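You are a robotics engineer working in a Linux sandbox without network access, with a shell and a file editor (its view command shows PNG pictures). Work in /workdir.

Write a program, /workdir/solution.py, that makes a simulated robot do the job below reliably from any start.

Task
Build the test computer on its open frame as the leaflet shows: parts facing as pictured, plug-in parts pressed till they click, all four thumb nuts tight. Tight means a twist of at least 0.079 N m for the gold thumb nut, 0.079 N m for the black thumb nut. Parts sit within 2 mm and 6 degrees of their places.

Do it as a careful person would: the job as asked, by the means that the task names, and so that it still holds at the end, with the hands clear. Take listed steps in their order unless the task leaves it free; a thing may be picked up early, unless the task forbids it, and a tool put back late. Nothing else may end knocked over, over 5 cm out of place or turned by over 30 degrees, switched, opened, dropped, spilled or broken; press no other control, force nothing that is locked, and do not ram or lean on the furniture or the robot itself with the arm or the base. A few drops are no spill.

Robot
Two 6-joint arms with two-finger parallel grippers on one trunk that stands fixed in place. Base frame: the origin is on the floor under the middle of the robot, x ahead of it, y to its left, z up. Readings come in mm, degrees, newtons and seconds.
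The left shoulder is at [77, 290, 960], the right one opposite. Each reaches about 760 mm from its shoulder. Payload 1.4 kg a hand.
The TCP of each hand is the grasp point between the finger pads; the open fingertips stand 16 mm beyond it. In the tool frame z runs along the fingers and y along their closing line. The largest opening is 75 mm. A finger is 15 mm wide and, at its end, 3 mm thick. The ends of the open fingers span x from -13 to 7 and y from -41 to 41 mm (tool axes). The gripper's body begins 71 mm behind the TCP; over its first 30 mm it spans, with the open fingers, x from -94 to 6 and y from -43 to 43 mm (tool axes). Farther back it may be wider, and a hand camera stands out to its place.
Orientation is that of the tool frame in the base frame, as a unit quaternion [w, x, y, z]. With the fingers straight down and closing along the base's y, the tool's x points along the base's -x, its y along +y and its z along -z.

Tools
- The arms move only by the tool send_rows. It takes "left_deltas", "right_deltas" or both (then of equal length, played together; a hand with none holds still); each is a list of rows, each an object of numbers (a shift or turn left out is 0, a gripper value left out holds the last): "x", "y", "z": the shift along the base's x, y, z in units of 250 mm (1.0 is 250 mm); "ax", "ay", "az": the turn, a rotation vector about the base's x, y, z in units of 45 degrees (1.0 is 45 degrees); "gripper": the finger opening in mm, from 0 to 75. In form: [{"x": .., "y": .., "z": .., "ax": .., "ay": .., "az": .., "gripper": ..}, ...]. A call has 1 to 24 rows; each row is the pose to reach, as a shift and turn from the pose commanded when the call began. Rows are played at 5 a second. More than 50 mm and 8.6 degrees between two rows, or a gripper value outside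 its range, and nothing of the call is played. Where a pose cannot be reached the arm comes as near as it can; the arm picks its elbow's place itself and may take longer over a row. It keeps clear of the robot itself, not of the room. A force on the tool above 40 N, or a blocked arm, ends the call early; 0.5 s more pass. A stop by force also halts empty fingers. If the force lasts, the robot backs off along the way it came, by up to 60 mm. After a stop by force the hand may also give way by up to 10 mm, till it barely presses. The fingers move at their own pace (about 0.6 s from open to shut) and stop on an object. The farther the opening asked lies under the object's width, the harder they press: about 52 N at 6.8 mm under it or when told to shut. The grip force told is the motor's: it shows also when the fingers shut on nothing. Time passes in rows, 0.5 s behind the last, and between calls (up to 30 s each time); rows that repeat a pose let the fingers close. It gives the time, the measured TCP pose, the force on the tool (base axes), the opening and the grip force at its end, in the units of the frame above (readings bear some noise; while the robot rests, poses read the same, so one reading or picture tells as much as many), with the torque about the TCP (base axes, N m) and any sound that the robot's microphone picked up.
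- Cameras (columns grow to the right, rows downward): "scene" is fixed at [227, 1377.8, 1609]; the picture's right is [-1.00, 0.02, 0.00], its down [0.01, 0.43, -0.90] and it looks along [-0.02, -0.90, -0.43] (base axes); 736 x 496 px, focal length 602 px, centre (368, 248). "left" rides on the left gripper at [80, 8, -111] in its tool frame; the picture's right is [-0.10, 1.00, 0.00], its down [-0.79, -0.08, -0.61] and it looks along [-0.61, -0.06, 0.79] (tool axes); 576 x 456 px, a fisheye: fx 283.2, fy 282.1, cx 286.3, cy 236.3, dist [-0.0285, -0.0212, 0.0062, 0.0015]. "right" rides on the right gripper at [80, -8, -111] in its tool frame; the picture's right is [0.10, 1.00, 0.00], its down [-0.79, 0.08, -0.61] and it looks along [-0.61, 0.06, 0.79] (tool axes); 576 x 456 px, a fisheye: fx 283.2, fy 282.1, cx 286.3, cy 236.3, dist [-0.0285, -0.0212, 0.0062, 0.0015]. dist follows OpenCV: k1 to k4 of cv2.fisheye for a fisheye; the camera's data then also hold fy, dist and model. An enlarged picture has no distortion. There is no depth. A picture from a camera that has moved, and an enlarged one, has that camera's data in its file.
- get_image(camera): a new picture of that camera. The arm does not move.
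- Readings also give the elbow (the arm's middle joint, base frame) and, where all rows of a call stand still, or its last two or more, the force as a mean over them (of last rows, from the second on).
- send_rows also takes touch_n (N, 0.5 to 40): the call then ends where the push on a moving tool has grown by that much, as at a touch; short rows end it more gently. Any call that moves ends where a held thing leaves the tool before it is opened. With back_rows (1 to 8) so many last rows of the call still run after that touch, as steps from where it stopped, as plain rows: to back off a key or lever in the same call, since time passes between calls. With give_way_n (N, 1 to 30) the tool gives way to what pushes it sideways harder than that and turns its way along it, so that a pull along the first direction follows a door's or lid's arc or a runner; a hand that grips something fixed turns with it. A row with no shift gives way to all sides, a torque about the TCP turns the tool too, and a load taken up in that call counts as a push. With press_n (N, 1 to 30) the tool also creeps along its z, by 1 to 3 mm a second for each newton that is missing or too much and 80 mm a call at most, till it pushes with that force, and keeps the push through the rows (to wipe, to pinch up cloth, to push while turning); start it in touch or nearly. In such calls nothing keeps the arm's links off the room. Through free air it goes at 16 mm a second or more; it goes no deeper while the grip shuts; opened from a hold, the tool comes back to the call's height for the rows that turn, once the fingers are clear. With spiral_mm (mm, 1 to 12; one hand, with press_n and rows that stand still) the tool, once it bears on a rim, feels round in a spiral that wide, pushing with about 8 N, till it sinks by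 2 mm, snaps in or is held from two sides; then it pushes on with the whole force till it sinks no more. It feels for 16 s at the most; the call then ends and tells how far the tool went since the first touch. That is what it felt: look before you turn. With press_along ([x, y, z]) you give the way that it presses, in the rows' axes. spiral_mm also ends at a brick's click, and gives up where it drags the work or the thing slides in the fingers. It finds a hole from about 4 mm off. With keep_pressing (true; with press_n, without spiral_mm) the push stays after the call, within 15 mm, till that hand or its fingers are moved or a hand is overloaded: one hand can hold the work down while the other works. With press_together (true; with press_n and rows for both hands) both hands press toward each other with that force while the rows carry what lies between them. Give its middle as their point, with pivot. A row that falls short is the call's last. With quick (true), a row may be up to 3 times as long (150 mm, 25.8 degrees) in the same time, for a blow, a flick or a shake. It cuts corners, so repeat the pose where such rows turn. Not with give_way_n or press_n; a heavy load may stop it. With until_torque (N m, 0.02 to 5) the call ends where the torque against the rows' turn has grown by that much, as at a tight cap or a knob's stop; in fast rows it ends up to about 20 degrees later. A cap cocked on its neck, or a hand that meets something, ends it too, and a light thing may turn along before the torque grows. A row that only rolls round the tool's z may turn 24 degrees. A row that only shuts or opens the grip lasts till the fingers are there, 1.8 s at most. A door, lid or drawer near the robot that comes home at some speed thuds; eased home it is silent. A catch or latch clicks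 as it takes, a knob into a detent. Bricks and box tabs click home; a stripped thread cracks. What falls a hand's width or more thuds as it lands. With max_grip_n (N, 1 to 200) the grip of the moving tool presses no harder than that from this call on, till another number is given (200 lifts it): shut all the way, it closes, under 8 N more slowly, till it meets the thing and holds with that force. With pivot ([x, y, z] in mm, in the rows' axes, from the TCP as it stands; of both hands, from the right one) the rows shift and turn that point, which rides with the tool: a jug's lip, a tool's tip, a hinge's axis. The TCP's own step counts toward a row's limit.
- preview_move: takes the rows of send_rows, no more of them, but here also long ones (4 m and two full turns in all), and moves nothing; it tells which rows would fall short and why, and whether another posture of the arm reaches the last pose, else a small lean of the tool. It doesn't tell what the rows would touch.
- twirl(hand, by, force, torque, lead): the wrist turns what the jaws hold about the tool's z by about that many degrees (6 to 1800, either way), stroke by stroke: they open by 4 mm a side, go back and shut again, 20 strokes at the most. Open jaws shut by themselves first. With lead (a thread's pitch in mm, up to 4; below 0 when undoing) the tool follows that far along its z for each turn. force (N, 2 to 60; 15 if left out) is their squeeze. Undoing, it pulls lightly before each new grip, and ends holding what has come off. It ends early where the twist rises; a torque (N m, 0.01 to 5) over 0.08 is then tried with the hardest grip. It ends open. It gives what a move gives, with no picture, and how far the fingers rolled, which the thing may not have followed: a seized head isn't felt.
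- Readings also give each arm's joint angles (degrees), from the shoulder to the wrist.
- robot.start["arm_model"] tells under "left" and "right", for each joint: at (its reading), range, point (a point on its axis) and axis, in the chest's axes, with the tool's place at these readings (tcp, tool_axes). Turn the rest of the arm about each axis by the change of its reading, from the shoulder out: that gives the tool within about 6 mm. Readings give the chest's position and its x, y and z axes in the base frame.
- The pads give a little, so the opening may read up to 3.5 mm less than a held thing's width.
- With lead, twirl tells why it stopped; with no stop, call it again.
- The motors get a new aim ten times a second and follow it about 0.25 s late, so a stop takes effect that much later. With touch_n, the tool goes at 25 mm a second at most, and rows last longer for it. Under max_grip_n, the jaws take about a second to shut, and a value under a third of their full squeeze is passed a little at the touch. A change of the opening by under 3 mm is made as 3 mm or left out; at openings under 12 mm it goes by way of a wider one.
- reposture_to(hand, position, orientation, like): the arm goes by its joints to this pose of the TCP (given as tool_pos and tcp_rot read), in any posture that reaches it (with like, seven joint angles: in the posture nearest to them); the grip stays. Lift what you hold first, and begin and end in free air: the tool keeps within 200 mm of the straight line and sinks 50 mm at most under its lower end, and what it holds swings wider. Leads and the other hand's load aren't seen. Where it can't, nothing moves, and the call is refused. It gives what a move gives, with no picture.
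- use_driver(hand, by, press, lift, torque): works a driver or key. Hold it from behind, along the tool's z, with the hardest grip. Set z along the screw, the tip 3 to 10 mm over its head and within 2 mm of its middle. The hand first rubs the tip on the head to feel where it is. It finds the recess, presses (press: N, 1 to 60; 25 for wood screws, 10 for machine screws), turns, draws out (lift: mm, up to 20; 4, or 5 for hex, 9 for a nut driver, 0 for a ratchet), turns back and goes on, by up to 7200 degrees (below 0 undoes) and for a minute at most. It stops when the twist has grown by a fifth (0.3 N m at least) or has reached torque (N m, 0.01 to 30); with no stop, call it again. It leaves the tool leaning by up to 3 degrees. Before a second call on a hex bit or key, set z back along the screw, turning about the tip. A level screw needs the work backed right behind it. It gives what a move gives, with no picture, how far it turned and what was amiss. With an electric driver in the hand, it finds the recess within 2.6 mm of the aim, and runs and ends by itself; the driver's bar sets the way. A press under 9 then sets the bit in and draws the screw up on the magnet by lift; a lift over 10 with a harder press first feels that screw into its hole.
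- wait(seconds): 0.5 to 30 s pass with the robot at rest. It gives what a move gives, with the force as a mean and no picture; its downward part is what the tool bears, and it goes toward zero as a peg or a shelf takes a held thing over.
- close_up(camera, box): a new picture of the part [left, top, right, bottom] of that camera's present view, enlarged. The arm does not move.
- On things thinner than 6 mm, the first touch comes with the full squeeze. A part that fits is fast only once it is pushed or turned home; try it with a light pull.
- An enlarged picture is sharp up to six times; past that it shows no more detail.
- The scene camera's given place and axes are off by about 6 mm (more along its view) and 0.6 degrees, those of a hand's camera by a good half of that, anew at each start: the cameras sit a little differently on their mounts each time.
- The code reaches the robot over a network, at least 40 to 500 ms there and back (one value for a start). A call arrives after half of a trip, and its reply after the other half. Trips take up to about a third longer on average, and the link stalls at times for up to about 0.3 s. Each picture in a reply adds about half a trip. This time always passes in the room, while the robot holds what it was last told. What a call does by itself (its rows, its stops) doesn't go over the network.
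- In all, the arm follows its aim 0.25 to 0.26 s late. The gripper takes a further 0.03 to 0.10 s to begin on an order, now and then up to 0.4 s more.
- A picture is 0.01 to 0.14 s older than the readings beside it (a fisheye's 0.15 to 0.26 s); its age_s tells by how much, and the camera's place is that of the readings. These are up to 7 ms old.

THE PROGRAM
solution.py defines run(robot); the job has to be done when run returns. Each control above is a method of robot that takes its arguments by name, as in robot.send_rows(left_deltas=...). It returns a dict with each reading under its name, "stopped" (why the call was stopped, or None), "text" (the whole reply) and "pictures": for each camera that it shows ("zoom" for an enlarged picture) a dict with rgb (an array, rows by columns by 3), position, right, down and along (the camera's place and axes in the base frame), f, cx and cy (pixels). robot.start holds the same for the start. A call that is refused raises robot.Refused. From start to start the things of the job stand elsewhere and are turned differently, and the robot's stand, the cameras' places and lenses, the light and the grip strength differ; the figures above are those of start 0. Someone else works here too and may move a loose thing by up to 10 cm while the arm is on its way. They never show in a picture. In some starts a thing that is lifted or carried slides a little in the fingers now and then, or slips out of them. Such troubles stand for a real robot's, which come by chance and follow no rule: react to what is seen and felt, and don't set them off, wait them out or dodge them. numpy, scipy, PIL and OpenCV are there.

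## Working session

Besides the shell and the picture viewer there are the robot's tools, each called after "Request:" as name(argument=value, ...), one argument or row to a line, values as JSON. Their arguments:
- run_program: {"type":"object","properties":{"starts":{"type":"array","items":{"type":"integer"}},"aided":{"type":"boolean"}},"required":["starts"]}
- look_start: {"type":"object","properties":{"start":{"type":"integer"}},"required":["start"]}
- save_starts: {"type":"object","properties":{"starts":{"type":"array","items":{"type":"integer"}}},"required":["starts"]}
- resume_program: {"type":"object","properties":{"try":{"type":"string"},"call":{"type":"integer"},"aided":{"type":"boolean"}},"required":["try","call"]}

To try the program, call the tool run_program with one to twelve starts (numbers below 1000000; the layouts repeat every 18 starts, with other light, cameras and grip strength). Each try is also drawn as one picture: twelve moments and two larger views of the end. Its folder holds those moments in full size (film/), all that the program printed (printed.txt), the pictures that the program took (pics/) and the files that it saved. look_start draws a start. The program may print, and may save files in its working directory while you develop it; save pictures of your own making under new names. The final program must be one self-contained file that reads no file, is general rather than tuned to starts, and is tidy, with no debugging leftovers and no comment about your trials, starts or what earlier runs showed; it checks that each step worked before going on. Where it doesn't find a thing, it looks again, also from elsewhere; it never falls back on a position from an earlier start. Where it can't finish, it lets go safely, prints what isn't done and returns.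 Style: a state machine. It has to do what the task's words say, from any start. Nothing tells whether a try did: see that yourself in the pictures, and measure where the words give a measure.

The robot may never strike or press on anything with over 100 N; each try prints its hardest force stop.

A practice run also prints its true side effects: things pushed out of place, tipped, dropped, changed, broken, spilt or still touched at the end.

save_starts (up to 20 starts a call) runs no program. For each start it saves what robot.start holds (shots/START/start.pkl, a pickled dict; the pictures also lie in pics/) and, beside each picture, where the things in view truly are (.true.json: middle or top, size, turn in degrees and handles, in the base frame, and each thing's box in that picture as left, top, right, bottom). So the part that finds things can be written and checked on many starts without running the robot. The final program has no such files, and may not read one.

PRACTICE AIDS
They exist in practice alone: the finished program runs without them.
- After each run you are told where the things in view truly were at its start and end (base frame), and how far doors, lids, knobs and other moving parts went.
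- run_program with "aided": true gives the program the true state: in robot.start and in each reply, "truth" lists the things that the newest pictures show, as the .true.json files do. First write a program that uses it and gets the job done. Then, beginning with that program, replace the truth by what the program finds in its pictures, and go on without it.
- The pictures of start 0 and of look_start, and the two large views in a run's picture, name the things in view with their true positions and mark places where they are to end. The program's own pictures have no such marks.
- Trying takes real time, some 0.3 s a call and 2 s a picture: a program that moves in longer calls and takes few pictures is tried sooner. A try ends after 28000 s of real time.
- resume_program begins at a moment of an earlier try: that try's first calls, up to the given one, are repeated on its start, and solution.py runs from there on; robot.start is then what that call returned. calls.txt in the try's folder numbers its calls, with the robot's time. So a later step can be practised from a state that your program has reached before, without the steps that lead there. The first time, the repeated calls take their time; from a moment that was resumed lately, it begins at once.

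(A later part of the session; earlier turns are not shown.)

```bash
cd /workdir && grep -n "def \|^class " src/i_skills.py src/f_arm.py src/j_job.py src/h_plan.py
```

```text
src/i_skills.py:5:class Seat:
src/i_skills.py:11:    def __init__(self, computer, name, local, rim, way="laid", early=0.0, lee=0.0):
src/i_skills.py:17:    def poses(self, kind):
src/i_skills.py:21:    def align(self, thing):
src/i_skills.py:25:    def holds(self, across, low, high):
src/i_skills.py:29:    def options(self, planner, thing, grasps):
src/i_skills.py:47:class Aside:
src/i_skills.py:52:    def __init__(self, banned):
src/i_skills.py:55:    def options(self, planner, thing, grasps):
src/i_skills.py:62:def seats(computer):
src/i_skills.py:64:    def on_board(x, y, z):
src/i_skills.py:91:class Skills:
src/i_skills.py:94:    def __init__(self, scene):
src/i_skills.py:99:    def other(self, arm):
src/i_skills.py:102:    def travel(self, arm, q):
src/i_skills.py:109:    def go(self, arm, tool):
src/i_skills.py:112:    def park(self, arm):
src/i_skills.py:116:    def make_way(self, arm):
src/i_skills.py:120:    def look_from(self, arm, outlook, first=False):
src/i_skills.py:137:    def look_over(self, thing, swing):
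src/i_skills.py:148:    def get_clear(self, arm):
src/i_skills.py:161:    def lay_down(self, arm):
src/i_skills.py:169:    def shed(self, arm):
src/i_skills.py:193:    def pick(self, move, thing):
src/i_skills.py:198:    def take(self, move, thing):
src/i_skills.py:215:    def headroom(self, thing, grasp):
src/i_skills.py:220:    def close_on(self, arm, thing, grasp, width):
src/i_skills.py:231:    def pinch(self, arm, thing, grasp, width, back):
src/i_skills.py:254:    def check_hold(self, arm):
src/i_skills.py:259:    def lose(self, arm):
src/i_skills.py:264:    def let_go(self, arm, opening, spread=(1.0, 1.0, 1.0, 1.5, 1.5, 2.0)):
src/i_skills.py:270:    def put_down(self, move):
src/i_skills.py:283:    def hand_over(self, move, thing):
src/i_skills.py:302:    def draw(self, move):
src/i_skills.py:327:    def drag(self, move, thing):
src/i_skills.py:349:    def shove(self, move, thing):
src/i_skills.py:369:    def tip_up(self, move, thing):
src/i_skills.py:393:    def find_again(self, arm, thing):
src/i_skills.py:401:    def hidden(self, arm, thing):
src/i_skills.py:405:    def ease(self, arm):
src/i_skills.py:408:    def withdraw(self, arm, height=40.0):
src/i_skills.py:413:    def place(self, seat):
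src/i_skills.py:416:    def miss(self, thing, seat):
src/i_skills.py:422:    def sight_in(self, arm, thing, seat):
src/i_skills.py:440:    def call_witness(self, thing):
src/i_skills.py:451:    def watch(self, arm, thing, seat):
src/i_skills.py:456:    def hover(self, arm, thing, seat):
src/i_skills.py:469:    def lower(self, arm, thing, seat, height):
src/i_skills.py:474:    def bear_down(self, arm, thing, seat, force):
src/i_skills.py:479:    def inside(self, thing, seat):
src/i_skills.py:485:    def carry_to(self, arm, thing, seat):
src/i_skills.py:487:        def over():
src/i_skills.py:502:    def feel_in(self, arm, thing, seat, radius):
src/i_skills.py:513:    def look_in_touch(self, arm, thing, seat):
src/i_skills.py:520:    def insert(self, arm, thing, seat, radius):
src/i_skills.py:536:    def press_home(self, arm, thing, seat):
src/i_skills.py:545:    def fit(self, move, seat):
src/i_skills.py:554:    def refit(self, move, thing, seat):
src/i_skills.py:562:    def leave(self, move, seat):
src/i_skills.py:567:    def retire(self, arm, thing, seat, height):
src/i_skills.py:574:    def expect(self, thing, seat):
src/i_skills.py:582:    def press(self, thing, seat):
src/i_skills.py:603:    def force_home(self, arm, upright, tips, way, across, attempt):
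src/i_skills.py:605:        def push(force, rows=5):
src/i_skills.py:627:    def settle(self, arm, target, back):
src/i_skills.py:636:    def orbit(self, arm, tool, middle, relief, elbow):
src/i_skills.py:645:    def start_nut(self, arm, thing, seat):
src/i_skills.py:663:    def strokes(self, arm, thing, seat):
src/i_skills.py:674:    def fasten(self, move, seat):
src/i_skills.py:684:    def tighten(self, thing, seat):
src/i_skills.py:686:        def worth(option):
src/i_skills.py:717:    def stand_round(self, arm, thing, seat, tool):
src/i_skills.py:736:    def inspect(self, arm, thing, seat):
src/i_skills.py:745:    def join(self, thing, seat):
src/f_arm.py:8:class Trouble(Exception):
src/f_arm.py:12:class Arm:
src/f_arm.py:20:    def __init__(self, robot, side, belief):
src/f_arm.py:32:    def tool(self):
src/f_arm.py:36:    def eye(self):
src/f_arm.py:39:    def note(self, reply):
src/f_arm.py:48:    def picture(self, box=None):
src/f_arm.py:64:    def yielding(self, q, force, point):
src/f_arm.py:69:    def command(self, q, way):
src/f_arm.py:76:    def play(self, aims, opening=None, **options):
src/f_arm.py:100:    def relax(self):
src/f_arm.py:107:    def timed(self, aims, speed):
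src/f_arm.py:126:    def commands(self, path):
src/f_arm.py:135:    def follow(self, path, speed=40.0):
src/f_arm.py:140:    def line(self, start, end):
src/f_arm.py:145:    def reaching(self, tool):
src/f_arm.py:147:        def leaning(angle):
src/f_arm.py:150:        def spare(angle):
src/f_arm.py:158:    def slide(self, tool, speed=12.0):
src/f_arm.py:161:    def approach(self, tool, back):
src/f_arm.py:176:    def learn_leads(self, q, side):
src/f_arm.py:183:    def strength(self, q, point):
src/f_arm.py:188:    def push(self, tool, force, point, rows=5):
src/f_arm.py:197:    def lean_on(self, way, sway, point):
src/f_arm.py:207:    def haul(self, path, force, point):
src/f_arm.py:214:    def stir(self, tool, radius, force, point):
src/f_arm.py:226:    def spin(self, tool, angle, step, force=np.zeros(3), middle=None, opening=None):
src/f_arm.py:235:    def holds(self, width):
src/f_arm.py:239:    def grip(self, opening):
src/f_arm.py:243:def within_range(q):
src/j_job.py:5:class Job:
src/j_job.py:10:    def __init__(self, robot):
src/j_job.py:19:    def advance(self):
src/j_job.py:27:    def survey(self):
src/j_job.py:34:    def choose(self):
src/j_job.py:61:    def strays(self):
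src/j_job.py:65:    def decide(self, things):
src/j_job.py:73:    def arrange(self):
src/j_job.py:92:    def draw(self):
src/j_job.py:96:    def search(self):
src/j_job.py:110:    def coax(self):
src/j_job.py:119:    def make_room(self):
src/j_job.py:121:        def apart(other):
src/j_job.py:133:    def drag(self):
src/j_job.py:137:    def shove(self):
src/j_job.py:141:    def tip_up(self):
src/j_job.py:145:    def pick(self):
src/j_job.py:149:    def put_down(self):
src/j_job.py:153:    def shed(self):
src/j_job.py:157:    def hand_over(self):
src/j_job.py:161:    def deliver(self):
src/j_job.py:172:    def tighten(self):
src/j_job.py:176:    def check(self):
src/j_job.py:191:    def accept(self):
src/j_job.py:196:    def refit(self):
src/j_job.py:204:    def press(self):
src/j_job.py:211:    def recover(self):
src/j_job.py:223:    def review(self):
src/j_job.py:229:    def finish(self):
src/j_job.py:242:def run(robot):
src/h_plan.py:5:def sheet(corners, step):
src/h_plan.py:13:def skin(solid, step):
src/h_plan.py:21:class Glove:
src/h_plan.py:24:    def __init__(self):
src/h_plan.py:40:    def at(self, tools, openings, chosen=slice(None)):
src/h_plan.py:49:class Relief:
src/h_plan.py:56:    def __init__(self, things, base=None):
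src/h_plan.py:63:    def maps(self):
src/h_plan.py:71:    def stamp(self, solid, frame):
src/h_plan.py:84:    def cells(cls, points):
src/h_plan.py:88:    def spaces(self, low, high):
src/h_plan.py:93:    def heights(self, points):
src/h_plan.py:96:    def lowered(self, kind, frames, ray):
src/h_plan.py:105:    def clear(self, points, margins):
src/h_plan.py:109:    def under(self, motors):
src/h_plan.py:114:    def room(self, tools, widths, grades=3):
src/h_plan.py:131:def backed(distance):
src/h_plan.py:136:class Grasps:
src/h_plan.py:139:    def __init__(self, frames, widths, costs, rooms=None):
src/h_plan.py:143:    def some(self, chosen):
src/h_plan.py:147:def grasps_at(pinch, kind):
src/h_plan.py:167:def own_rooms(shape, frames, widths):
src/h_plan.py:183:def grasps_of(kind):
src/h_plan.py:190:def one_grasp(kind, frame, width):
src/h_plan.py:194:def crowding(grasps):
src/h_plan.py:209:def hand_field():
src/h_plan.py:222:class Move:
src/h_plan.py:225:    def __init__(self, action, arm, grasp, width, place, opening, cost, shift=None):
src/h_plan.py:230:def towed(thing, point, shift, steps=6):
src/h_plan.py:241:def off_trunk(tools):
src/h_plan.py:246:class Planner:
src/h_plan.py:251:    def __init__(self, scene):
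src/h_plan.py:254:    def reach_costs(self, arm, tools, relief):
src/h_plan.py:262:    def standing_costs(self, grasps, places, relief, upright=1.0, care=1.0, steep=0.4):
src/h_plan.py:282:    def taking_costs(self, grasps, places, relief, whole):
src/h_plan.py:291:    def free_spots(self, relief, radius, banned=None):
src/h_plan.py:305:    def bench_places(self, kind, relief, rests, banned=None):
src/h_plan.py:309:    def air_places(self, kind):
src/h_plan.py:318:    def air_costs(self, grasps, places, relief):
src/h_plan.py:329:    def jostling(self, side, own, others):
src/h_plan.py:337:    def plan(self, thing, goal, shunned=()):
src/h_plan.py:371:    def penalties(self, grasps, shunned):
src/h_plan.py:379:    def detours(self, thing, grasps, start, ahead, shunned):
src/h_plan.py:409:    def prod(self, thing, attempt):
src/h_plan.py:432:    def vantage(self, arm, thing):
src/h_plan.py:459:    def berth(self):
src/h_plan.py:469:    def remoteness(frame, berth):
src/h_plan.py:473:    def lane(self, berth, margin):
src/h_plan.py:479:    def reserved(self):
src/h_plan.py:484:    def pull(self, berth):
src/h_plan.py:492:        def distance(frame):
src/h_plan.py:511:    def lifted(self, arm, q, height, aside):
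src/h_plan.py:518:    def passes(self, arm, first, last, relief):
src/h_plan.py:537:    def way(self, arm, q):
```

```bash
cd /workdir && cat src/f_arm.py && cat src/j_job.py
```

```text
# ---------------------------------------------------------------------- arms

SHUT_TIPS = oblong((-5.9, 6.6), (-2.8, 2.8), TIP)


class Trouble(Exception):
    """A step did not go as it should."""


class Arm:
    """One arm. Poses given to it are true ones: it allows for calibration, friction, load and soft joints."""

    STIFFNESS = np.array([80.0, 80.0, 80.0, 10.0, 10.0, 10.0]) * 1000 * np.pi / 180
    LAG = np.array([0.25, 0.75, 0.6, 0.55, 0.45, 0.33])
    RUN_UP = np.array([0.35, 0.8, 0.8, 0.8, 0.7, 0.7])
    PACE = np.array([0.2, 0.12, 0.12, 0.16, 0.2, 1.0])

    def __init__(self, robot, side, belief):
        self.robot, self.side, self.chain = robot, side, Chain(side)
        self.posture, self.clicked = Posture(np.zeros(6), np.zeros(6)), False
        self.note(robot.start)
        self.aim = self.posture.q.copy()
        self.lens = View(robot.start["pictures"][side])
        self.calibration = Calibration(self.chain, inverse(self.chain.tool(self.aim)) @ self.lens.read, belief)
        self.leads = np.array([-self.LAG, self.LAG])
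        self.resting = self.chain.joints(pose((350, 430 * self.chain.mirror, 1000), hand_axes(10 * self.chain.mirror, 8)))
        self.goal, self.load, self.gain, self.oriented, self.watching = self.aim.copy(), None, np.ones(3), False, False

    @property
    def tool(self):
        return self.calibration.tool(self.posture)

    @property
    def eye(self):
        return self.calibration.eye(self.posture)

    def note(self, reply):
        w, x, y, z = reply[self.side + "_tcp_rot"]
        self.posture.q = self.chain.joints(pose(reply[self.side + "_tool_pos"], Rotation.from_quat((x, y, z, w)).as_matrix()))
        self.opening, self.force = reply[self.side + "_gripper_width"], np.array(reply[self.side + "_ft_force"])
        self.moment = np.array(reply[self.side + "_moment"])
        self.reply, self.heard = reply, " ".join(line for line in reply["text"].splitlines() if line.startswith("heard"))
        for sound in re.findall("click|snap|pop", self.heard):
            self.clicked = sound != "pop"

    def picture(self, box=None):
        """A picture, or an enlarged part of one, taken while the arm is at rest."""
        for _ in range(4):
            if box is None:
                picture = self.robot.get_image(camera=self.side)["pictures"][self.side]
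            else:
                picture = self.robot.close_up(camera=self.side, box=[float(edge) for edge in box])["pictures"]["zoom"]
            view, before = View(picture, gain=self.gain), self.posture.q
            self.posture.q = self.chain.joints(view.read @ inverse(self.calibration.mount))
            if np.abs(self.posture.q - before).max() < 0.4:
                break
            trace("swinging", self.posture.q - before)
        self.calibration.wander(1.0)
        view.eye = self.eye
        return view

    def yielding(self, q, force, point):
        """Degrees that the joints give way to a force at a point in the tool frame."""
        points, hinges, tool = self.chain.links(q)
        return (np.cross(apply(tool, point) - points, force) * hinges).sum(1) / self.STIFFNESS

    def command(self, q, way):
        """The joint command under which the arm stops at q when it comes from a given side."""
        aim = q + self.leads.mean(0) + way * (self.leads[1] - self.leads[0]) / 2
        if self.load is not None:
            aim = aim + self.yielding(q, UP * self.load.kind.weight, apply(self.load.local, self.load.kind.centre))
        return aim

    def play(self, aims, opening=None, **options):
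        """Sends joint commands as rows."""
        aims = [np.clip(aim, np.maximum(JOINT_LOW, (-180, -180, 16, -180, -180, -180)) + 0.1, JOINT_HIGH - 0.1) for aim in aims]
        longest = np.array([46.0, 8.2]) * (3 if options.get("quick") else 1)
        tools = [self.chain.tool(aim) for aim in (self.aim, *aims)]
        counts = [math.floor((gap(a, b) / longest).max()) + 1 for a, b in zip(tools, tools[1:])]
        aims = [aim for a, b, count in zip([self.aim, *aims], aims, counts) for aim in np.linspace(a, b, count + 1)[1:]]
        while aims:
            part, aims, start = aims[:24], aims[24:], self.chain.tool(self.aim)
            steps = [np.r_[(tool[:3, 3] - start[:3, 3]) / 250, turn_of(tool[:3, :3] @ start[:3, :3].T) / 45]
                     for tool in map(self.chain.tool, part)]
            rows = [dict(zip(("x", "y", "z", "ax", "ay", "az"), map(float, step))) for step in steps]
            if opening is not None:
                rows[0]["gripper"] = opening
            self.note(self.robot.send_rows(**{self.side + "_deltas": rows}, **options))
            self.calibration.wander(np.abs(part[-1] - self.aim).max())
            for aim in part:
                self.posture.trend = np.clip(self.posture.trend + (aim - self.aim) / self.LAG, -1, 1)
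                self.aim = aim
            if self.reply["stopped"] or "out of reach" in self.reply["text"]:
                reason = self.reply["stopped"] or "out of reach"
                self.relax()
                raise Trouble(f"the {self.side} arm was stopped: {reason}")

    def relax(self):
        """Makes the present pose the commanded one."""
        self.aim, self.goal = self.posture.q.copy(), self.posture.q.copy()
        tool = self.chain.tool(self.aim)
        x, y, z, w = Rotation.from_matrix(tool[:3, :3]).as_quat()
        self.note(self.robot.reposture_to(hand=self.side, position=tool[:3, 3].tolist(), orientation=[w, x, y, z]))

    def timed(self, aims, speed):
        """Rows along a string of commands, of so many millimetres at most, that go gently at the ends and near full stretch."""
        aims = np.array([self.aim, *aims])
        shares = np.linspace(0, 1, 9)[1:, None]
        fine = np.vstack([aims[:1], *(a + shares * (b - a) for a, b in zip(aims, aims[1:]))])
        tools = [self.chain.tool(q) for q in fine]
        steps = np.c_[[gap(a, b) for a, b in zip(tools, tools[1:])], np.abs(np.diff(fine, axis=0))]
        limits = np.r_[speed, min(7.5, speed / 3), np.maximum(speed * self.PACE, 1.5)]
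        stretched = steps[:, 4] / np.interp(fine[1:, 2], (30, 55), (1.1, 5.0))
        clock = np.cumsum(np.r_[0.0, np.maximum((steps / limits).max(1), stretched) + 1e-9])
        count = math.ceil(clock[-1]) + 2
        pace = np.minimum(np.minimum(np.arange(1, count + 1), np.arange(count, 0, -1)), 3.0)
        pace = np.full(count, 1.0) if count < 5 else pace
        while clock[-1] * pace.max() / pace.sum() > 1.0:
            pace = np.insert(pace, len(pace) // 2, pace.max())
        moments = np.cumsum(pace) / pace.sum() * clock[-1]
        rows = np.stack([np.interp(moments, clock, joint) for joint in fine.T], 1)
        return [*rows, rows[-1]]

    def commands(self, path):
        """Commands for a string of joint positions, each leading in the direction in which the joint moves."""
        aims, way, last = [], self.posture.trend, self.goal
        for q in path:
            way = np.clip(way + (q - last) / 0.1, -1, 1)
            aims.append(self.command(q, way))
            last = q
        return aims

    def follow(self, path, speed=40.0):
        rows = self.timed(self.commands(path), speed)
        self.play(rows + rows[-1:] * 2 * (speed > 20))
        self.goal = path[-1]

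    def line(self, start, end):
        """Joint positions along the straight way between two poses."""
        count = math.ceil(max(gap(start, end)) / 8) + 1
        return [self.reaching(blend(start, end, share)) for share in np.linspace(0, 1, count + 1)[1:]]

    def reaching(self, tool):
        """The joint position for a pose. Where the arm is too short, the hand leans out about its own or its load's foot."""
        def leaning(angle):
            return self.calibration.exact(turned_about(tool, foot, turn(angle * axis)))

        def spare(angle):
            q = leaning(angle)
            return min(q[2] - 21.0, JOINT_HIGH[3] - 1.0 - q[3])

        points = apply(tool, SHUT_TIPS if self.load is None else apply(self.load.local, self.load.shape.corners))
        foot, axis = points[points[:, 2] < points[:, 2].min() + 4.0].mean(0), unit(np.cross(tool[:3, 3] - self.chain.base, UP))
        return within_range(leaning(brentq(spare, 0.0, 30.0, xtol=0.02) if spare(0.0) < 0 < spare(30.0) else 0.0))

    def slide(self, tool, speed=12.0):
        self.follow(self.line(self.tool, tool), speed)

    def approach(self, tool, back):
        """Comes to a pose from a little way back, with every joint running up from a known side."""
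        start = within_range(self.calibration.exact(shifted(tool, back)))
        step = self.calibration.exact(tool) - start
        way = np.where(np.abs(step) > 0.15, np.sign(step), (1, 1, 1, 1, 1, self.chain.mirror))
        q = self.calibration.exact(tool, way)
        behind = q - way * np.maximum(np.abs(step), self.RUN_UP)
        first, second, last = self.command(behind, -way), self.command(behind, way), self.command(q, way)
        count = max(4, math.ceil(norm(back) / 6))
        rows = self.timed([first], 15.0) + [second + (last - second) * share for share in np.linspace(0, 1, count + 1)]
        self.play([*rows, last])
        self.goal = q
        if (self.tool - tool)[:3, 3] @ unit(back) < 2.5:
            self.learn_leads(q, (way > 0).astype(int))

    def learn_leads(self, q, side):
        effect = self.chain.jacobian(q) * np.repeat((1.0, 2.5), 3)[:, None]
        miss = np.clip(np.linalg.solve(effect.T @ effect + 0.8 * np.eye(6), effect.T @ effect @ (q - self.posture.q)), -1, 1)
        self.leads[side, np.arange(6)] += 0.5 * miss
        self.leads[1 - side, np.arange(6)] += 0.2 * miss
        self.leads = np.clip(self.leads, [-2.4 * self.LAG, 0 * self.LAG], [0 * self.LAG, 2.4 * self.LAG])

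    def strength(self, q, point):
        """The hardest downward push at a point in the tool frame that the soft joints allow."""
        far, wide = gap(self.chain.tool(q), self.chain.tool(q + self.yielding(q, -20.0 * UP, point)))
        return 20.0 * min(112.0 / far, 18.5 / wide)

    def push(self, tool, force, point, rows=5):
        """Aims at a pose and leans toward it with a force that acts at a point in the tool frame."""
        q = self.calibration.exact(tool)
        aim = self.command(q, np.zeros(6)) + self.yielding(q, force, point)
        far, wide = gap(self.chain.tool(self.aim), self.chain.tool(aim))
        rows = max(rows, math.ceil(max(far / 30, wide / 5)))
        self.play([self.aim + (aim - self.aim) * share for share in (*np.linspace(0, 1, rows + 1)[1:], 1.0)])
        self.goal = self.posture.q.copy()

    def lean_on(self, way, sway, point):
        """Carries a push on to the hardest that the robot's own pressing gives, swings it to both sides and lets it off."""
        q = self.posture.q
        creep = apply(self.chain.tool(q + self.yielding(q, way, point)) - self.chain.tool(q), point)
        shares = np.r_[np.zeros(8), np.sin(np.linspace(0, 2 * np.pi, 16))]
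        self.play([self.aim + self.yielding(q, share * sway, point) for share in shares],
                  press_n=min(35.0 * unit(creep) @ way, 30.0), press_along=unit(creep).tolist())
        trace("leant", self.force, self.heard)
        self.relax()

    def haul(self, path, force, point):
        """Moves along joint positions against a force."""
        forces = np.broadcast_to(force, (len(path), 3))
        aims = [aim + self.yielding(q, load, point) for aim, q, load in zip(self.commands(path), path, forces)]
        self.play(self.timed(aims, 6.0))
        self.goal = self.posture.q.copy()

    def stir(self, tool, radius, force, point):
        """Presses down at a pose while going round it in ever smaller circles."""
        angles = np.radians(np.arange(0, 22 * 50, 50))
        ways = np.c_[np.cos(angles), np.sin(angles), 0 * angles]
        sizes = np.linspace(1.0, 0.25, len(ways))
        path = [self.calibration.exact(shifted(tool, radius * size * way)) for size, way in zip(sizes, ways)]
        forces = [force * (0.25 * size * np.cross(UP, way) - UP) for size, way in zip(sizes, ways)]
        aims = [aim + self.yielding(q, load, point) for aim, q, load in zip(self.commands(path), path, forces)]
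        q = self.calibration.exact(tool)
        self.play([*aims, *[self.command(q, np.zeros(6)) + self.yielding(q, -force * UP, point)] * 2])
        self.goal = self.posture.q.copy()

    def spin(self, tool, angle, step, force=np.zeros(3), middle=None, opening=None):
        """Turns the hand from a pose about a vertical axis, by so many degrees a row, after setting the fingers."""
        count, middle = math.ceil(abs(angle) / step), tool[:3, 3] if middle is None else middle
        shares = np.r_[0.5, np.arange(1.5, count + 1), count + 1] / (count + 1)
        path = [self.calibration.exact(turned_about(tool, middle, rz(angle * share))) for share in shares]
        aims = [aim + self.yielding(q, force, np.zeros(3)) for aim, q in zip(self.commands(path), path)]
        self.play([self.aim] * (opening is not None) + [*aims, aims[-1]], opening, quick=step > 7)
        self.goal = path[-1]

    def holds(self, width):
        """Whether the shut fingers stand far enough apart to have a thing of some width between them."""
        return self.opening > max(0.85 * width - 1.5, width - 7.0)

    def grip(self, opening):
        self.note(self.robot.send_rows(**{self.side + "_deltas": [{"gripper": float(np.clip(opening, 0, 75))}] * 2}))


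def within_range(q):
    """The nearest joint position that the arm can take. An overstretched one is drawn in without turning the hand."""
    short = max(21.0 - q[2], 0.0)
    back = min(short, 7.2) / 2
    return np.clip(q + (0, -back, short, back - short, 0, 0), JOINT_LOW, JOINT_HIGH)


# ------------------------------------------------------------------- the job

class Job:
    """The build as a state machine. Each state is a method that gives the name of the next one."""

    PATIENCE, PRESSES = 12, 6

    def __init__(self, robot):
        self.robot, self.scene = robot, Scene(robot)
        self.skills = Skills(self.scene)
        self.planner, self.arms = self.skills.planner, self.scene.arms
        self.steps = seats(self.scene.computer)
        self.goal = self.thing = self.move = self.hand = self.berth = self.failed = None
        self.pulls, self.lookouts, self.coaxings, self.start_afresh = 8, -1, 0, False
        self.state, self.troubles, self.searches, self.shunned, self.set_aside = "survey", 0, 0, [], []

    def advance(self):
        try:
            self.state = getattr(self, self.state)()
        except (Trouble, self.robot.Refused) as trouble:
            print(f"Trouble in '{self.state}': {trouble}")
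            self.troubles, self.failed = self.troubles + 1, self.state
            self.state = "recover" if self.troubles < self.PATIENCE else "finish"

    def survey(self):
        for arm in self.arms:
            self.skills.park(arm)
        for arm, outlook in itertools.product(self.arms, OUTLOOKS):
            self.skills.look_from(arm, outlook, first=True)
        return "choose"

    def choose(self):
        """Takes up the next step of the leaflet, once the frame stands within easy reach."""
        if not self.steps:
            return "finish"
        self.goal = self.steps[0]
        if self.scene.computer.local is None or (self.searches < 3 and self.strays()):
            return "search"
        if self.lookouts < 2 * len(NOOKS) - 1 and len(self.scene.placed()) < len(self.scene.things):
            return "search"
        if any(arm.load and (self.start_afresh or not self.pulls and arm.load.name != self.goal.name) for arm in self.arms):
            self.goal = Aside(None)
            return self.decide([])
        self.start_afresh = False
        if self.pulls:
            return "arrange"
        things = [thing for thing in self.scene.named(self.goal.name) if thing.local is not None]
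        for thing in things:
            if thing.hand is None and gap(thing.pose, self.skills.place(self.goal))[0] < 9 + self.goal.rim * self.goal.plugged:
                self.thing = thing
                if self.goal.screwed or self.goal.fast:
                    return "accept" if self.goal.fast else "tighten"
                self.goal.align(thing)
                across, heights = self.skills.miss(thing, self.goal)
                if self.goal.plugged and self.goal.holds(norm(across), *heights) and self.goal.presses < self.PRESSES:
                    return "press"
        return self.decide(things) if things else "search"

    def strays(self):
        """The things that have gone missing since they were seen."""
        return [thing for thing in self.scene.things if thing.local is None and thing.last is not None]

    def decide(self, things):
        """Plans for the one of some things that is easiest to bring to the goal."""
        held = [arm.load for arm in self.arms if arm.load is not None]
        moves = [(self.planner.plan(thing, self.goal, self.shunned), thing) for thing in held or things]
        self.move, self.thing = min(moves, key=lambda entry: entry[0].cost if entry[0] else np.inf)
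        trace("choose", self.thing.name, *((self.move.action, self.move.arm.side, self.move.cost, self.move.opening, (self.move.place @ self.move.grasp)[:3, 2], self.move.place[:3, 3]) if self.move else ()))
        return self.move.action if self.move else "shed" if held else "coax"

    def arrange(self):
        """Clears the way for the frame and plans the next pull at it."""
        computer = self.scene.computer
        self.berth = self.planner.berth() if self.berth is None else self.berth
        lane = self.planner.lane(self.berth, 22.0)
        things = [thing for thing in self.scene.placed() if thing is not computer and self.scene.is_loose(thing)
                  and lane.distance(apply(thing.pose, thing.shape.corners)).min() <= (-22.0 if thing.shape.radius > 40 else 0.0)]
        if self.planner.remoteness(computer.pose, self.berth) > (25.0 if self.berth[0, 3] < 460 else 12.0) or any(arm.load for arm in self.arms):
            if things and self.troubles < 3 or any(arm.load for arm in self.arms):
                self.goal = Aside(Relief([(lane, pose()), *self.planner.reserved()]))
                return self.decide(things)
            self.move = self.planner.pull(self.berth)
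            trace("pull", gap(computer.pose, self.berth), *((self.move.arm.side, self.move.shift, self.move.grasp[:3, 3]) if self.move else ()))
            if self.move is not None:
                self.pulls -= 1
                return "draw"
        self.pulls = 0
        return "choose"

    def draw(self):
        self.skills.draw(self.move)
        return "choose"

    def search(self):
        """Looks round for what is missing: first where a thing was last, then from another place each time."""
        self.searches += 1
        if self.searches > 44:
            raise Trouble(f"no {self.goal.name} is to be seen")
        if self.strays() and self.searches % 12 in (1, 2):
            self.skills.look_over(self.strays()[0], (0, 50, -50)[self.searches % 3])
        else:
            self.lookouts += 1
            rounds, k = divmod(self.lookouts // 2, len(NOOKS + OUTLOOKS))
            (x, y, z), yaw, pitch = (NOOKS + OUTLOOKS)[k]
            self.skills.look_from(self.arms[self.lookouts % 2], ((x, y - 25 * (rounds % 3), z), yaw + 15 * (rounds % 3), pitch))
        return "choose"

    def coax(self):
        """Plans for a thing that no grasp fits."""
        self.coaxings += 1
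        self.move = Coaxer(self.planner).plan(self.thing) if self.thing.hand is None and self.coaxings < 25 else None
        if self.move is None:
            return "make_room"
        trace("coax", self.thing.name, self.move.action, self.move.arm.side, self.move.cost, self.move.opening, self.move.shift, self.move.place[:3, 3])
        return self.move.action

    def make_room(self):
        """Sets aside the nearest part that hems a thing in."""
        def apart(other):
            return other.shape.distance(apply(inverse(other.pose) @ self.thing.pose, self.thing.shape.corners)).min()

        others = [other for other in self.scene.placed() if other not in (self.thing, self.scene.computer, *self.set_aside)]
        for other in sorted(others, key=apart) if self.thing.hand is None else ():
            self.move = self.planner.plan(other, Aside(None), self.shunned) if apart(other) < 45 else None
            if self.move is not None:
                self.thing = other
                self.set_aside.append(other)
                return "pick"
        raise Trouble(f"the {self.thing.name} cannot be got hold of")

    def drag(self):
        self.skills.drag(self.move, self.thing)
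        return "choose"

    def shove(self):
        self.skills.shove(self.move, self.thing)
        return "choose"

    def tip_up(self):
        self.skills.tip_up(self.move, self.thing)
        return "choose"

    def pick(self):
        self.skills.pick(self.move, self.thing)
        return "choose"

    def put_down(self):
        self.skills.put_down(self.move)
        return "choose"

    def shed(self):
        self.skills.shed(next(arm for arm in self.arms if arm.load))
        return "choose"

    def hand_over(self):
        self.skills.hand_over(self.move, self.thing)
        return "choose"

    def deliver(self):
        if isinstance(self.goal, Aside):
            return "put_down"
        self.goal.local, self.hand = inverse(self.scene.computer.pose) @ self.move.place, self.move.arm
        if self.goal.screwed:
            self.skills.fasten(self.move, self.goal)
            return "tighten"
        self.goal.presses = 0
        self.skills.fit(self.move, self.goal)
        return "check"

    def tighten(self):
        self.hand = self.skills.tighten(self.thing, self.goal)
        return "check"

    def check(self):
        """A part is done when it is seen in its place and, if it is to, has clicked or got tight."""
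        seat = self.goal
        across, low, high = self.skills.inspect(self.hand, self.thing, seat)
        if seat.plugged and not seat.fast and seat.holds(across, low, high) and seat.presses < self.PRESSES:
            weak = seat.forces and seat.hardest < max(seat.forces)
            return "refit" if weak and low > 4.0 and not seat.presses else "press"
        if not seat.fast and (across > 2.0 or high > 2.0 or low + high > seat.rim):
            if across == np.inf:
                self.thing.forget()
            raise Trouble(f"the {self.thing.name} does not sit right")
        if seat.plugged and not seat.fast:
            print(f"Not sure: the {seat.name} is down in its socket, but no click was heard")
        return "accept"

    def accept(self):
        self.skills.join(self.thing, self.steps.pop(0))
        self.troubles, self.searches, self.coaxings, self.shunned, self.set_aside = 0, 0, 0, [], []
        return "choose"

    def refit(self):
        self.goal.presses += 1
        self.move = self.planner.plan(self.thing, self.goal)
        if self.move is not None:
            self.hand = self.move.arm
            self.skills.refit(self.move, self.thing, self.goal)
        return "check" if self.thing.local is not None else "choose"

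    def press(self):
        try:
            self.hand = self.skills.press(self.thing, self.goal)
        finally:
            self.goal.presses += 1
        return "check"

    def recover(self):
        """Gets the hands clear and has the next try go another way."""
        if self.move is not None and self.failed in ("pick", "hand_over", "draw"):
            self.shunned.append((self.move.arm, self.move.grasp))
        for arm in self.arms:
            self.skills.get_clear(arm)
        self.start_afresh = self.troubles % 2 == 0
        if any(arm.load and not self.scene.look_at(arm, arm.load, SLIDING, SLIPPED, 0.33 + 0.12 * self.start_afresh) for arm in self.arms):
            return "shed"
        lying = self.thing is not None and self.thing.local is not None and self.thing.hand is None
        return "review" if lying and self.failed in ("pick", "drag", "shove", "tip_up") else "choose"

    def review(self):
        """Looks what a mishap has done to a thing and its neighbours."""
        self.scene.distrust(self.thing.middle)
        self.skills.look_over(self.thing, (0, 40, -40)[self.troubles % 3])
        return "choose"

    def finish(self):
        """Leaves the hands empty and clear of everything."""
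        for arm in sorted(self.arms, key=lambda arm: arm.load is None):
            with contextlib.suppress(Trouble, self.robot.Refused):
                if self.steps:
                    self.skills.get_clear(arm)
                if arm.load is not None:
                    self.skills.lay_down(arm)
                self.skills.park(arm)
        for step in self.steps:
            print(f"Not done: the {step.name}")


def run(robot):
    job = Job(robot)
    while job.state is not None:
        job.advance()
```

```bash
cd /workdir && sed -n 1,100p src/i_skills.py && sed -n 405,751p src/i_skills.py
```

```text
# ---------------------------------------------------------------------- goals

class Seat:
    """Where a part belongs. rim: how far above it the part meets its socket. early: how far above it to let go.
    lee: how far toward the near side to come down, so as to pass a tall neighbour."""

    good_enough = 10.0

    def __init__(self, computer, name, local, rim, way="laid", early=0.0, lee=0.0):
        self.computer, self.name, self.local, self.rim, self.early, self.lee = computer, name, local, rim, early, lee
        self.screwed, self.plugged = way == "screwed", way == "plugged"
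        self.forces = () if early else (6, 12, 18, 23, 27) if self.plugged else (5,)
        self.snug, self.fast, self.presses, self.hardest, self.turned = False, False, 0, 0.0, 0.0

    def poses(self, kind):
        count = 24 if kind.repeats > 4 else kind.repeats
        return np.array([self.computer.pose @ self.local @ pose(axes=rz(360 * k / count)) for k in range(count)])

    def align(self, thing):
        """Of the poses that count as seated, settles on the one that is most like a part's."""
        self.local = inverse(self.computer.pose) @ min(self.poses(thing.kind), key=lambda place: gap(place, thing.pose)[1])

    def holds(self, across, low, high):
        """Whether a part has its foot in the socket, going by its sideways error and its least and greatest height."""
        return across < 3.0 and high < self.rim + 1.0 or across < 6.5 and low < self.rim - 2.5 and high < self.rim + 1.0

    def options(self, planner, thing, grasps):
        """The poses that count as seated, with the cost and finger room for each arm and grasp."""
        places = self.poses(thing.kind)
        released = np.array([raised(place, 3.5 if self.screwed else self.early) for place in places])
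        relief = planner.scene.relief(thing, extra=[(thing.shape, released[0])])
        costs, rooms = planner.standing_costs(grasps, released, relief, 3.0, 2.0)
        if len(places) == 2:
            costs[1] += 4.0
        if self.screwed:
            turning = np.maximum.accumulate([np.roll(costs, steps, axis=0) for steps in range(7)])
            costs = np.minimum(turning[6], turning[3] + 8.0)
        for place, side, index in np.argwhere(np.isfinite(costs) & (len(self.forces) > 1)):
            arm, frame = planner.arms[side], grasps.frames[index]
            strength = arm.strength(arm.calibration.roughly(places[place] @ frame), inverse(frame)[:3, 3])
            costs[place, side, index] += max(max(self.forces) - strength, 0.0) * (0.05 * min(self.rim, 10.0) + self.presses)
        return places, costs, rooms


class Aside:
    """Any free place on the bench outside a banned region."""

    good_enough = 40.0

    def __init__(self, banned):
        self.banned = banned

    def options(self, planner, thing, grasps):
        relief = planner.scene.relief(thing)
        places = planner.bench_places(thing.kind, relief, thing.kind.stands[0], self.banned)
        costs, rooms = planner.taking_costs(grasps, places, relief, relief)
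        return places, costs + 6.0 * (places[:, 2, 2] < 0.9)[:, None, None], rooms


def seats(computer):
    """The leaflet's steps in their order."""
    def on_board(x, y, z):
        return pose(np.add(BOARD_ON_FRAME, (x, y, z)))

    x, y = CPU_AT
    steps = [("mainboard", on_board(0, 0, 0), 9.3),
             *(("gold nut", on_board(-HOLE_SPREAD, side * HOLE_SPREAD, 0), 7.7, "screwed", 8.5) for side in (1, -1)),
             ("processor", on_board(x, y, 3.3), 2.5),
             ("contact frame", on_board(x, y, 5.9), 13.7),
             ("heat sink", on_board(-13, 53, 1), 3.8, "plugged"),
             *(("black nut", on_board(x, y + side * STUD_SPREAD, 12.9), 6.7, "screwed", 6.5) for side in (1, -1)),
             ("power module", on_board(-4, -76, 1), 9.9, "plugged"),
             *(("memory", on_board(slot, 0, 1), 5.9, "plugged") for slot in (-44, -63)),
             ("cooler", on_board(x, y, 7.6), 5.3, "plugged"),
             ("fan", on_board(x + CRADLE_AT[0], y, 7.6 + CRADLE_AT[2] + 40), 18.0, "plugged", 10.0, 6.0),
             ("button", pose((-62, -99, PLATE_TOP)), 5.2, "plugged"),
             ("drive", pose((35, -101, PLATE_TOP + 1)), 21.0, "plugged"),
             ("card", on_board(16, 76, 1), 9.3, "plugged")]
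    return [Seat(computer, *step) for step in steps]


# --------------------------------------------------------------------- skills

OUTLOOKS = (((400, 430, 1000), 10, 5), ((400, 150, 1000), -20, 5), ((500, 130, 990), -25, 20), ((520, 380, 990), -15, 20))
NOOKS = (((370, 300, 950), 0, -12), ((600, 220, 935), -10, 30), ((370, 150, 945), -45, -8), ((570, 70, 935), -30, 30),
         ((400, 400, 945), 45, 0), ((600, 400, 935), 10, 30))


class Skills:
    """What the hands can do, each with a check that it worked."""

    def __init__(self, scene):
        self.scene, self.planner, self.arms = scene, Planner(scene), scene.arms

    # ---- moving and looking

    def other(self, arm):
        return self.arms[arm is self.arms[0]]
    def ease(self, arm):
        arm.push(arm.tool, -2.0 * UP, apply(arm.load.local, arm.load.shape.middle), 3)

    def withdraw(self, arm, height=40.0):
        arm.slide(raised(arm.tool, height), 8.0)

    # ---- fitting

    def place(self, seat):
        return self.scene.computer.pose @ seat.local

    def miss(self, thing, seat):
        """The largest sideways error at the lower corners of a part, and their least and greatest height."""
        feet = thing.shape.feet.mean(0, keepdims=True) if thing.kind.repeats > 4 else thing.shape.feet
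        errors = apply(inverse(self.place(seat)) @ thing.pose, feet) - feet
        return errors[np.hypot(errors[:, 0], errors[:, 1]).argmax(), :2], np.array([errors[:, 2].min(), errors[:, 2].max()])

    def sight_in(self, arm, thing, seat):
        """Measures a part and the computer in one picture, and again from the side if the other hand is watching."""
        scene, found, seen = self.scene, False, False
        for k, eye in enumerate([arm, self.other(arm)][:1 + self.other(arm).watching] + [arm]):
            if eye is arm and k and found and seen:
                break
            points = apply(thing.pose, thing.shape.corners)
            points = np.vstack([points[points[:, 2] < points[:, 2].min() + 70], self.place(seat)[:3, 3]])
            wide = eye is arm and (thing.shape.radius > 100 or k and not found)
            view = scene.picture(eye) if wide else scene.zoom(eye, points, 22.0 + 12.0 * (eye is arm and k > 0))
            found |= scene.measure(eye, view, scene.computer, STANDING, NUDGED)
            changes = (STANDING, TOPPLED) if thing.hand is None else (SLIDING if eye is arm else UNSURE, SLIPPED)
            seen |= scene.measure(eye, view, thing, *changes)
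        if not found:
            scene.computer.forget()
            raise Trouble("the computer is not where it was")
        return seen

    def call_witness(self, thing):
        """Has the idle hand come and watch a held part from the side."""
        arm = self.other(thing.hand)
        path = None if arm.watching else self.planner.vantage(arm, thing)
        trace("witness", path and path[-1])
        if path is not None:
            if arm.opening < 70:
                arm.grip(75)
            arm.follow(path)
            arm.watching = True

    def watch(self, arm, thing, seat):
        self.check_hold(arm)
        if not self.sight_in(arm, thing, seat):
            raise Trouble(f"the {thing.name} is not seen in the fingers")

    def hover(self, arm, thing, seat):
        """Brings a held part just over its socket."""
        for attempt in range(4):
            arm.approach(raised(self.place(seat), seat.rim + 2.8) @ inverse(thing.local), 10.0 * UP)
            if attempt == 0:
                self.watch(arm, thing, seat)
            across, heights = self.miss(thing, seat)
            trace("hover", across, heights.min(), heights.max(), arm.goal - arm.posture.q)
            if heights.min() > seat.rim + 14.0:
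                raise Trouble(f"the {thing.name} is caught on its way down")
            if norm(across) < 1.0 + 0.2 * attempt:
                return

    def lower(self, arm, thing, seat, height):
        """Aims a held part at a height over its place."""
        arm.slide(raised(self.place(seat), height) @ inverse(thing.local), 2.5)
        trace("lower", *self.miss(thing, seat), arm.force, arm.heard)

    def bear_down(self, arm, thing, seat, force):
        """Presses a held part straight down where it stands."""
        arm.push(arm.tool, -force * UP, apply(thing.local, (0, 0, thing.shape.low[2])))
        trace("bear", force, *self.miss(thing, seat), arm.force, arm.heard)

    def inside(self, thing, seat):
        across, heights = self.miss(thing, seat)
        if seat.rim < 3.0:
            return norm(across) < 1.2 and heights.max() < seat.rim + 0.3
        return norm(across) < 2.2 and heights.max() < seat.rim - min(2.0, 0.35 * seat.rim)

    def carry_to(self, arm, thing, seat):
        """Brings a held part over its socket and looks at both. One that has landed on a neighbour is moved off it."""
        def over():
            return self.place(seat) @ pose((-seat.lee, 0, seat.rim + 16.0)) @ inverse(thing.local)

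        self.make_way(arm)
        self.go(arm, over())
        self.check_hold(arm)
        if thing.width < 18 and thing.shape.radius > 25:
            self.call_witness(thing)
        self.watch(arm, thing, seat)
        if self.miss(thing, seat)[1].min() > seat.rim + 32.0:
            self.withdraw(arm, 10.0)
            arm.slide(raised(over(), (arm.tool - over())[2, 3]), 4.0)
            arm.slide(over(), 6.0)
            self.watch(arm, thing, seat)

    def feel_in(self, arm, thing, seat, radius):
        """Lowers a held part into its socket, feeling round for it if it lands on the rim."""
        self.hover(arm, thing, seat)
        self.lower(arm, thing, seat, seat.rim - 3.0)
        if not self.inside(thing, seat):
            self.bear_down(arm, thing, seat, 4.0)
        if not self.inside(thing, seat):
            foot = apply(thing.local, (0, 0, thing.shape.low[2]))
            arm.stir(raised(self.place(seat), seat.rim - 1.0) @ inverse(thing.local), radius, 4.0, foot)
            trace("stir", *self.miss(thing, seat), arm.force, arm.heard)

    def look_in_touch(self, arm, thing, seat):
        self.call_witness(thing)
        arm.calibration.wander(20.0)
        self.watch(arm, thing, seat)
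        arm.calibration.wander(20.0)
        trace("in touch", *self.miss(thing, seat))

    def insert(self, arm, thing, seat, radius):
        """One try at setting a held part into its socket and pressing it home. Gives whether it is in."""
        self.feel_in(arm, thing, seat, radius)
        if not self.inside(thing, seat) and not arm.clicked:
            self.look_in_touch(arm, thing, seat)
        across, heights = self.miss(thing, seat)
        if self.inside(thing, seat):
            self.lower(arm, thing, seat, seat.early - 1.5)
        elif not (seat.plugged and norm(across) < 1.3 and heights.max() < seat.rim - 0.5):
            return arm.clicked
        self.press_home(arm, thing, seat)
        if heights.max() > seat.rim - 2.5 and seat.plugged and not (arm.clicked or seat.early):
            self.look_in_touch(arm, thing, seat)
            return self.inside(thing, seat)
        return True

    def press_home(self, arm, thing, seat):
        """Presses a held part ever harder, until it clicks or the arm has no more to give."""
        seat.hardest = arm.strength(arm.posture.q, thing.local[:3, 3])
        with contextlib.suppress(Trouble):
            for force in np.unique(np.minimum(seat.forces, seat.hardest)):
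                if not arm.clicked:
                    self.bear_down(arm, thing, seat, force)
            self.ease(arm)

    def fit(self, move, seat):
        """Sets a held part into its place, presses it till it clicks if it is to, and lets go of it."""
        arm, thing = move.arm, move.arm.load
        self.carry_to(arm, thing, seat)
        arm.clicked = False
        if not any(self.insert(arm, thing, seat, radius) for radius in (1.5, 2.0, 2.0, 2.5, 3.0)):
            raise Trouble(f"the {thing.name} does not go into its place")
        self.leave(move, seat)

    def refit(self, move, thing, seat):
        """Takes a new hold of a part that stands high in its socket, and presses it again."""
        if self.take(move, thing):
            move.arm.clicked = False
            self.lower(move.arm, thing, seat, -1.5)
            self.press_home(move.arm, thing, seat)
            self.leave(move, seat)

    def leave(self, move, seat):
        arm, thing = move.arm, move.arm.load
        self.let_go(arm, move.opening)
        self.retire(arm, thing, seat, self.headroom(thing, inverse(thing.pose) @ arm.tool))

    def retire(self, arm, thing, seat, height):
        """Draws a hand back from a part, which is fast if it has clicked and not popped out again."""
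        seat.fast = seat.plugged and arm.clicked
        self.expect(thing, seat)
        self.withdraw(arm, height)
        seat.fast &= arm.clicked

    def expect(self, thing, seat):
        """Takes a part that has been let go of to stand in its socket, where one with a narrow foot may lean."""
        height, feet = 0.3 * seat.rim * (seat.plugged and not seat.fast), thing.shape.feet
        leaning = np.clip(140.0 / np.ptp(feet, axis=0)[1::-1], 1.0, 1.0 if seat.fast else 4.0)
        about_foot = lever(shifted(self.place(seat), self.place(seat)[:3, :3] @ feet.mean(0)), apply(self.place(seat), thing.shape.middle))
        doubt = about_foot @ variances((0.4, 0.4, 1.0 + 0.5 * height, *leaning, 0.7)) @ about_foot.T
        thing.put_on(self.scene.computer, raised(seat.local, height), doubt)

    def press(self, thing, seat):
        """Sets a part that stands in its socket upright under the fingertips, and presses it until it clicks."""
        arm, touch, opening = self.planner.prod(thing, seat.presses)
        self.make_way(arm)
        self.go(arm, raised(thing.pose @ touch, 25.0))
        self.sight_in(arm, thing, seat)
        arm.grip(opening)
        upright, tips = self.place(seat) @ touch, apply(inverse(touch), thing.kind.crown)
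        leaning = shifted(upright, apply(thing.pose - self.place(seat), thing.kind.crown))
        way = -unit(self.place(seat)[:3, :3] @ thing.kind.crown)
        self.settle(arm, lambda: raised(leaning, 3.0), 8.0 * UP)
        arm.clicked = False
        arm.slide(raised(leaning, -1.0), 2.5)
        with contextlib.suppress(Trouble):
            arm.push(arm.tool, -5.0 * UP, tips)
            arm.haul(arm.line(arm.tool, raised(upright, (arm.tool - upright)[2, 3])), 5.0 * way, tips)
        self.force_home(arm, upright, tips, way, self.place(seat)[:3, np.ptp(thing.shape.feet, axis=0)[:2].argmin()], seat.presses)
        arm.push(arm.tool, np.zeros(3), tips, 3)
        self.retire(arm, thing, seat, 25.0)
        return arm

    def force_home(self, arm, upright, tips, way, across, attempt):
        """Pushes with the fingertips until there is a click: ever harder, then swinging across the socket, in late attempts briskly."""
        def push(force, rows=5):
            if not arm.clicked:
                arm.push(raised(upright, (arm.tool - upright)[2, 3]), force, tips, rows)
                trace("press", force, (arm.tool - upright)[:3, 3], turn_of(arm.tool @ inverse(upright)), arm.force, arm.heard)

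        limit = arm.strength(arm.posture.q, tips)
        if limit > 20.0:
            with contextlib.suppress(Trouble):
                for force in np.unique(np.minimum((14, 21, 27, 31, 35), limit)):
                    push(force * way)
                for share in (0.07, -0.07, 0.14, -0.14) if limit > 27.0 else ():
                    push(min(limit, 34.0) * (way + share * across), 6)
        if limit < 34.0 or attempt > 0:
            with contextlib.suppress(Trouble):
                push(min(0.75 * limit, 24.0) * way)
                if not arm.clicked:
                    arm.lean_on(way, 4.0 * across, tips)
        if attempt > 1:
            with contextlib.suppress(Trouble):
                push(min(0.6 * limit, 18.0) * way)
                push(min(2.2 * limit, 46.0) * (way + 0.06 * (attempt % 3 - 1) * across), 2)

    def settle(self, arm, target, back):
        """Comes to a pose again and again until the hand is close to it."""
        for attempt in range(4):
            arm.approach(target(), back)
            if norm((arm.tool - target())[:2, 3]) < 1.2 + 0.3 * attempt:
                return

    # ---- thumb nuts

    def orbit(self, arm, tool, middle, relief, elbow):
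        """How far a hand can go round a vertical axis from a pose: clockwise (below zero) and the other way."""
        angles = np.arange(-240, 241, 10)
        tools = np.array([turned_about(tool, middle, rz(angle)) for angle in angles])
        q = arm.calibration.roughly(tools)
        free = (leeway(q) > 3) & np.isfinite(self.planner.reach_costs(arm, tools, relief)) & (q[:, 2] > elbow)
        free &= (relief.room(tools, np.full(len(tools), 15.0)) >= 0) & (np.abs(q[:, 5] - q[24, 5]) < np.abs(angles) + 60)
        return angles[(angles <= 0) & ~free].max(initial=-250) + 10, angles[(angles >= 0) & ~free].min(initial=250) - 10

    def start_nut(self, arm, thing, seat):
        """Gets a held nut onto its stud and turns it until it holds against a light pull."""
        for radius in (1.5, 2.0, 2.0, 2.5, 3.0):
            self.feel_in(arm, thing, seat, radius)
            start, middle = arm.tool, thing.pose[:3, 3]
            angle = np.clip(self.orbit(arm, raised(start, 6.0), middle, self.scene.relief(), 25)[0], -120, -40)
            arm.spin(start, angle, 7.0, -4.0 * UP, middle)
            low = self.miss(thing, seat)[1].max()
            arm.push(arm.tool, 6.5 * UP, np.zeros(3))
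            high = self.miss(thing, seat)[1].max()
            trace("start nut", angle, low, high, arm.force, arm.opening)
            self.check_hold(arm)
            if high < low + 4.5:
                return
            self.withdraw(arm, 12.0)
            arm.spin(arm.tool, -angle, 12.0)
        raise Trouble(f"the {thing.name} does not catch its thread")

    def strokes(self, arm, thing, seat):
        """The worth of the handiest stroke round a nut's place, the hand's pose at its end and its angle."""
        middle, relief, options = self.place(seat)[:3, 3], self.scene.relief(thing), []
        way = middle - arm.chain.base
        for pitch, swing in itertools.product((0, 10, 20, 30, 40), (0, 45, -45)):
            axes = hand_axes(math.degrees(math.atan2(way[1], way[0])) + swing, pitch)
            tool = pose(middle + UP * (seat.early + 3.0 + 0.4 * (pitch > 0)) - axes @ (0.1 * pitch, 0.0, TIP - 3.0), axes)
            first, last = self.orbit(arm, tool, middle, relief, 38)
            options.append((last - first - 1.5 * pitch - 200 * (last - first < 40), turned_about(tool, middle, rz(first)), last - first))
        return max(options, key=lambda option: option[0])

    def fasten(self, move, seat):
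        """Starts a held nut on its stud and lets go of it."""
        arm, thing = move.arm, move.arm.load
        self.carry_to(arm, thing, seat)
        seat.snug, seat.turned = False, 0.0
        self.start_nut(arm, thing, seat)
        self.ease(arm)
        self.let_go(arm, 21.0)
        self.withdraw(arm, 18.0)

    def tighten(self, thing, seat):
        """Turns a started nut stroke by stroke until the wrist feels it tight, and once more in a short stroke."""
        def worth(option):
            return option[1] + 90 * (gap(option[0].tool, thing.pose)[0] < 60)

        thing.put_on(self.scene.computer, raised(seat.local, 3.0), variances((0.3, 0.3, 2.0, 0.5, 0.5, 1.0)))
        arm, _, end, angle = max(((arm, *self.strokes(arm, thing, seat)) for arm in self.arms), key=worth)
        trace("strokes", arm.side, end[2, 2], angle)
        if angle < 30:
            raise Trouble(f"no hand can go round the {thing.name}")
        end = self.stand_round(arm, thing, seat, end)
        middle = self.place(seat)[:3, 3]
        for _ in range(math.ceil(3400 / angle)):
            stroke, snug = min(angle, 70) if seat.snug else angle, seat.snug
            arm.spin(end, stroke, 22.0, middle=middle, opening=21.0)
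            seat.turned, held = seat.turned + stroke, False
            with contextlib.suppress(Trouble):
                arm.spin(turned_about(end, middle, rz(stroke)), -stroke, 18.0, middle=middle, opening=0.0)
                held = arm.holds(thing.width)
            lag, torque = arm.chain.mirror * (arm.posture.q[5] - arm.aim[5]), -arm.moment @ arm.tool[:3, 2]
            trace("stroke", held, seat.turned, lag, torque, arm.opening, (arm.tool - end)[:3, 3], arm.heard)
            seat.snug = lag > 1.15 or lag > 0.8 and torque > 0.1 if held else seat.turned > 1700
            if snug and seat.snug:
                seat.fast = True
                arm.grip(21.0)
                self.expect(thing, seat)
                self.withdraw(arm, 25.0)
                return arm
            if not held:
                arm.grip(21.0)
                raise Trouble(f"the fingers have slipped off the {thing.name}")
        raise Trouble(f"the {thing.name} does not get tight")

    def stand_round(self, arm, thing, seat, tool):
        """Brings the open fingers round a nut on its stud."""
        local = inverse(self.place(seat)) @ tool
        if gap(arm.tool, thing.pose)[0] < 60 and not seat.turned:
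            arm.follow([arm.calibration.exact(raised(tool, 18.0))])
        else:
            self.make_way(arm)
            self.go(arm, raised(tool, 30.0))
            if not self.sight_in(arm, thing, seat):
                seat.snug = False
                thing.forget()
                raise Trouble(f"the {thing.name} has left its stud")
        tool = self.place(seat) @ local
        if abs(arm.opening - 21.0) > 3:
            arm.grip(21.0)
        arm.approach(raised(tool, 9.0), 9.0 * UP)
        arm.slide(tool, 3.0)
        return tool

    def inspect(self, arm, thing, seat):
        """Looks at a part that has been let go of. Gives its sideways error and its least and greatest height over its place."""
        arm.grip(75)
        if not self.sight_in(arm, thing, seat):
            return np.inf, np.inf, np.inf
        across, heights = self.miss(thing, seat)
        trace("inspect", across, heights.min(), heights.max())
        return norm(across), *heights

    def join(self, thing, seat):
        """Makes a fitted part one with the computer."""
        computer = self.scene.computer
        computer.shape = joined([(computer.shape, pose()), (thing.shape, seat.local)])
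        computer.kind = Kind(computer.shape, GREEN, 0.0, rests=[pose()])
        self.scene.things.remove(thing)
        thing.local = None
```

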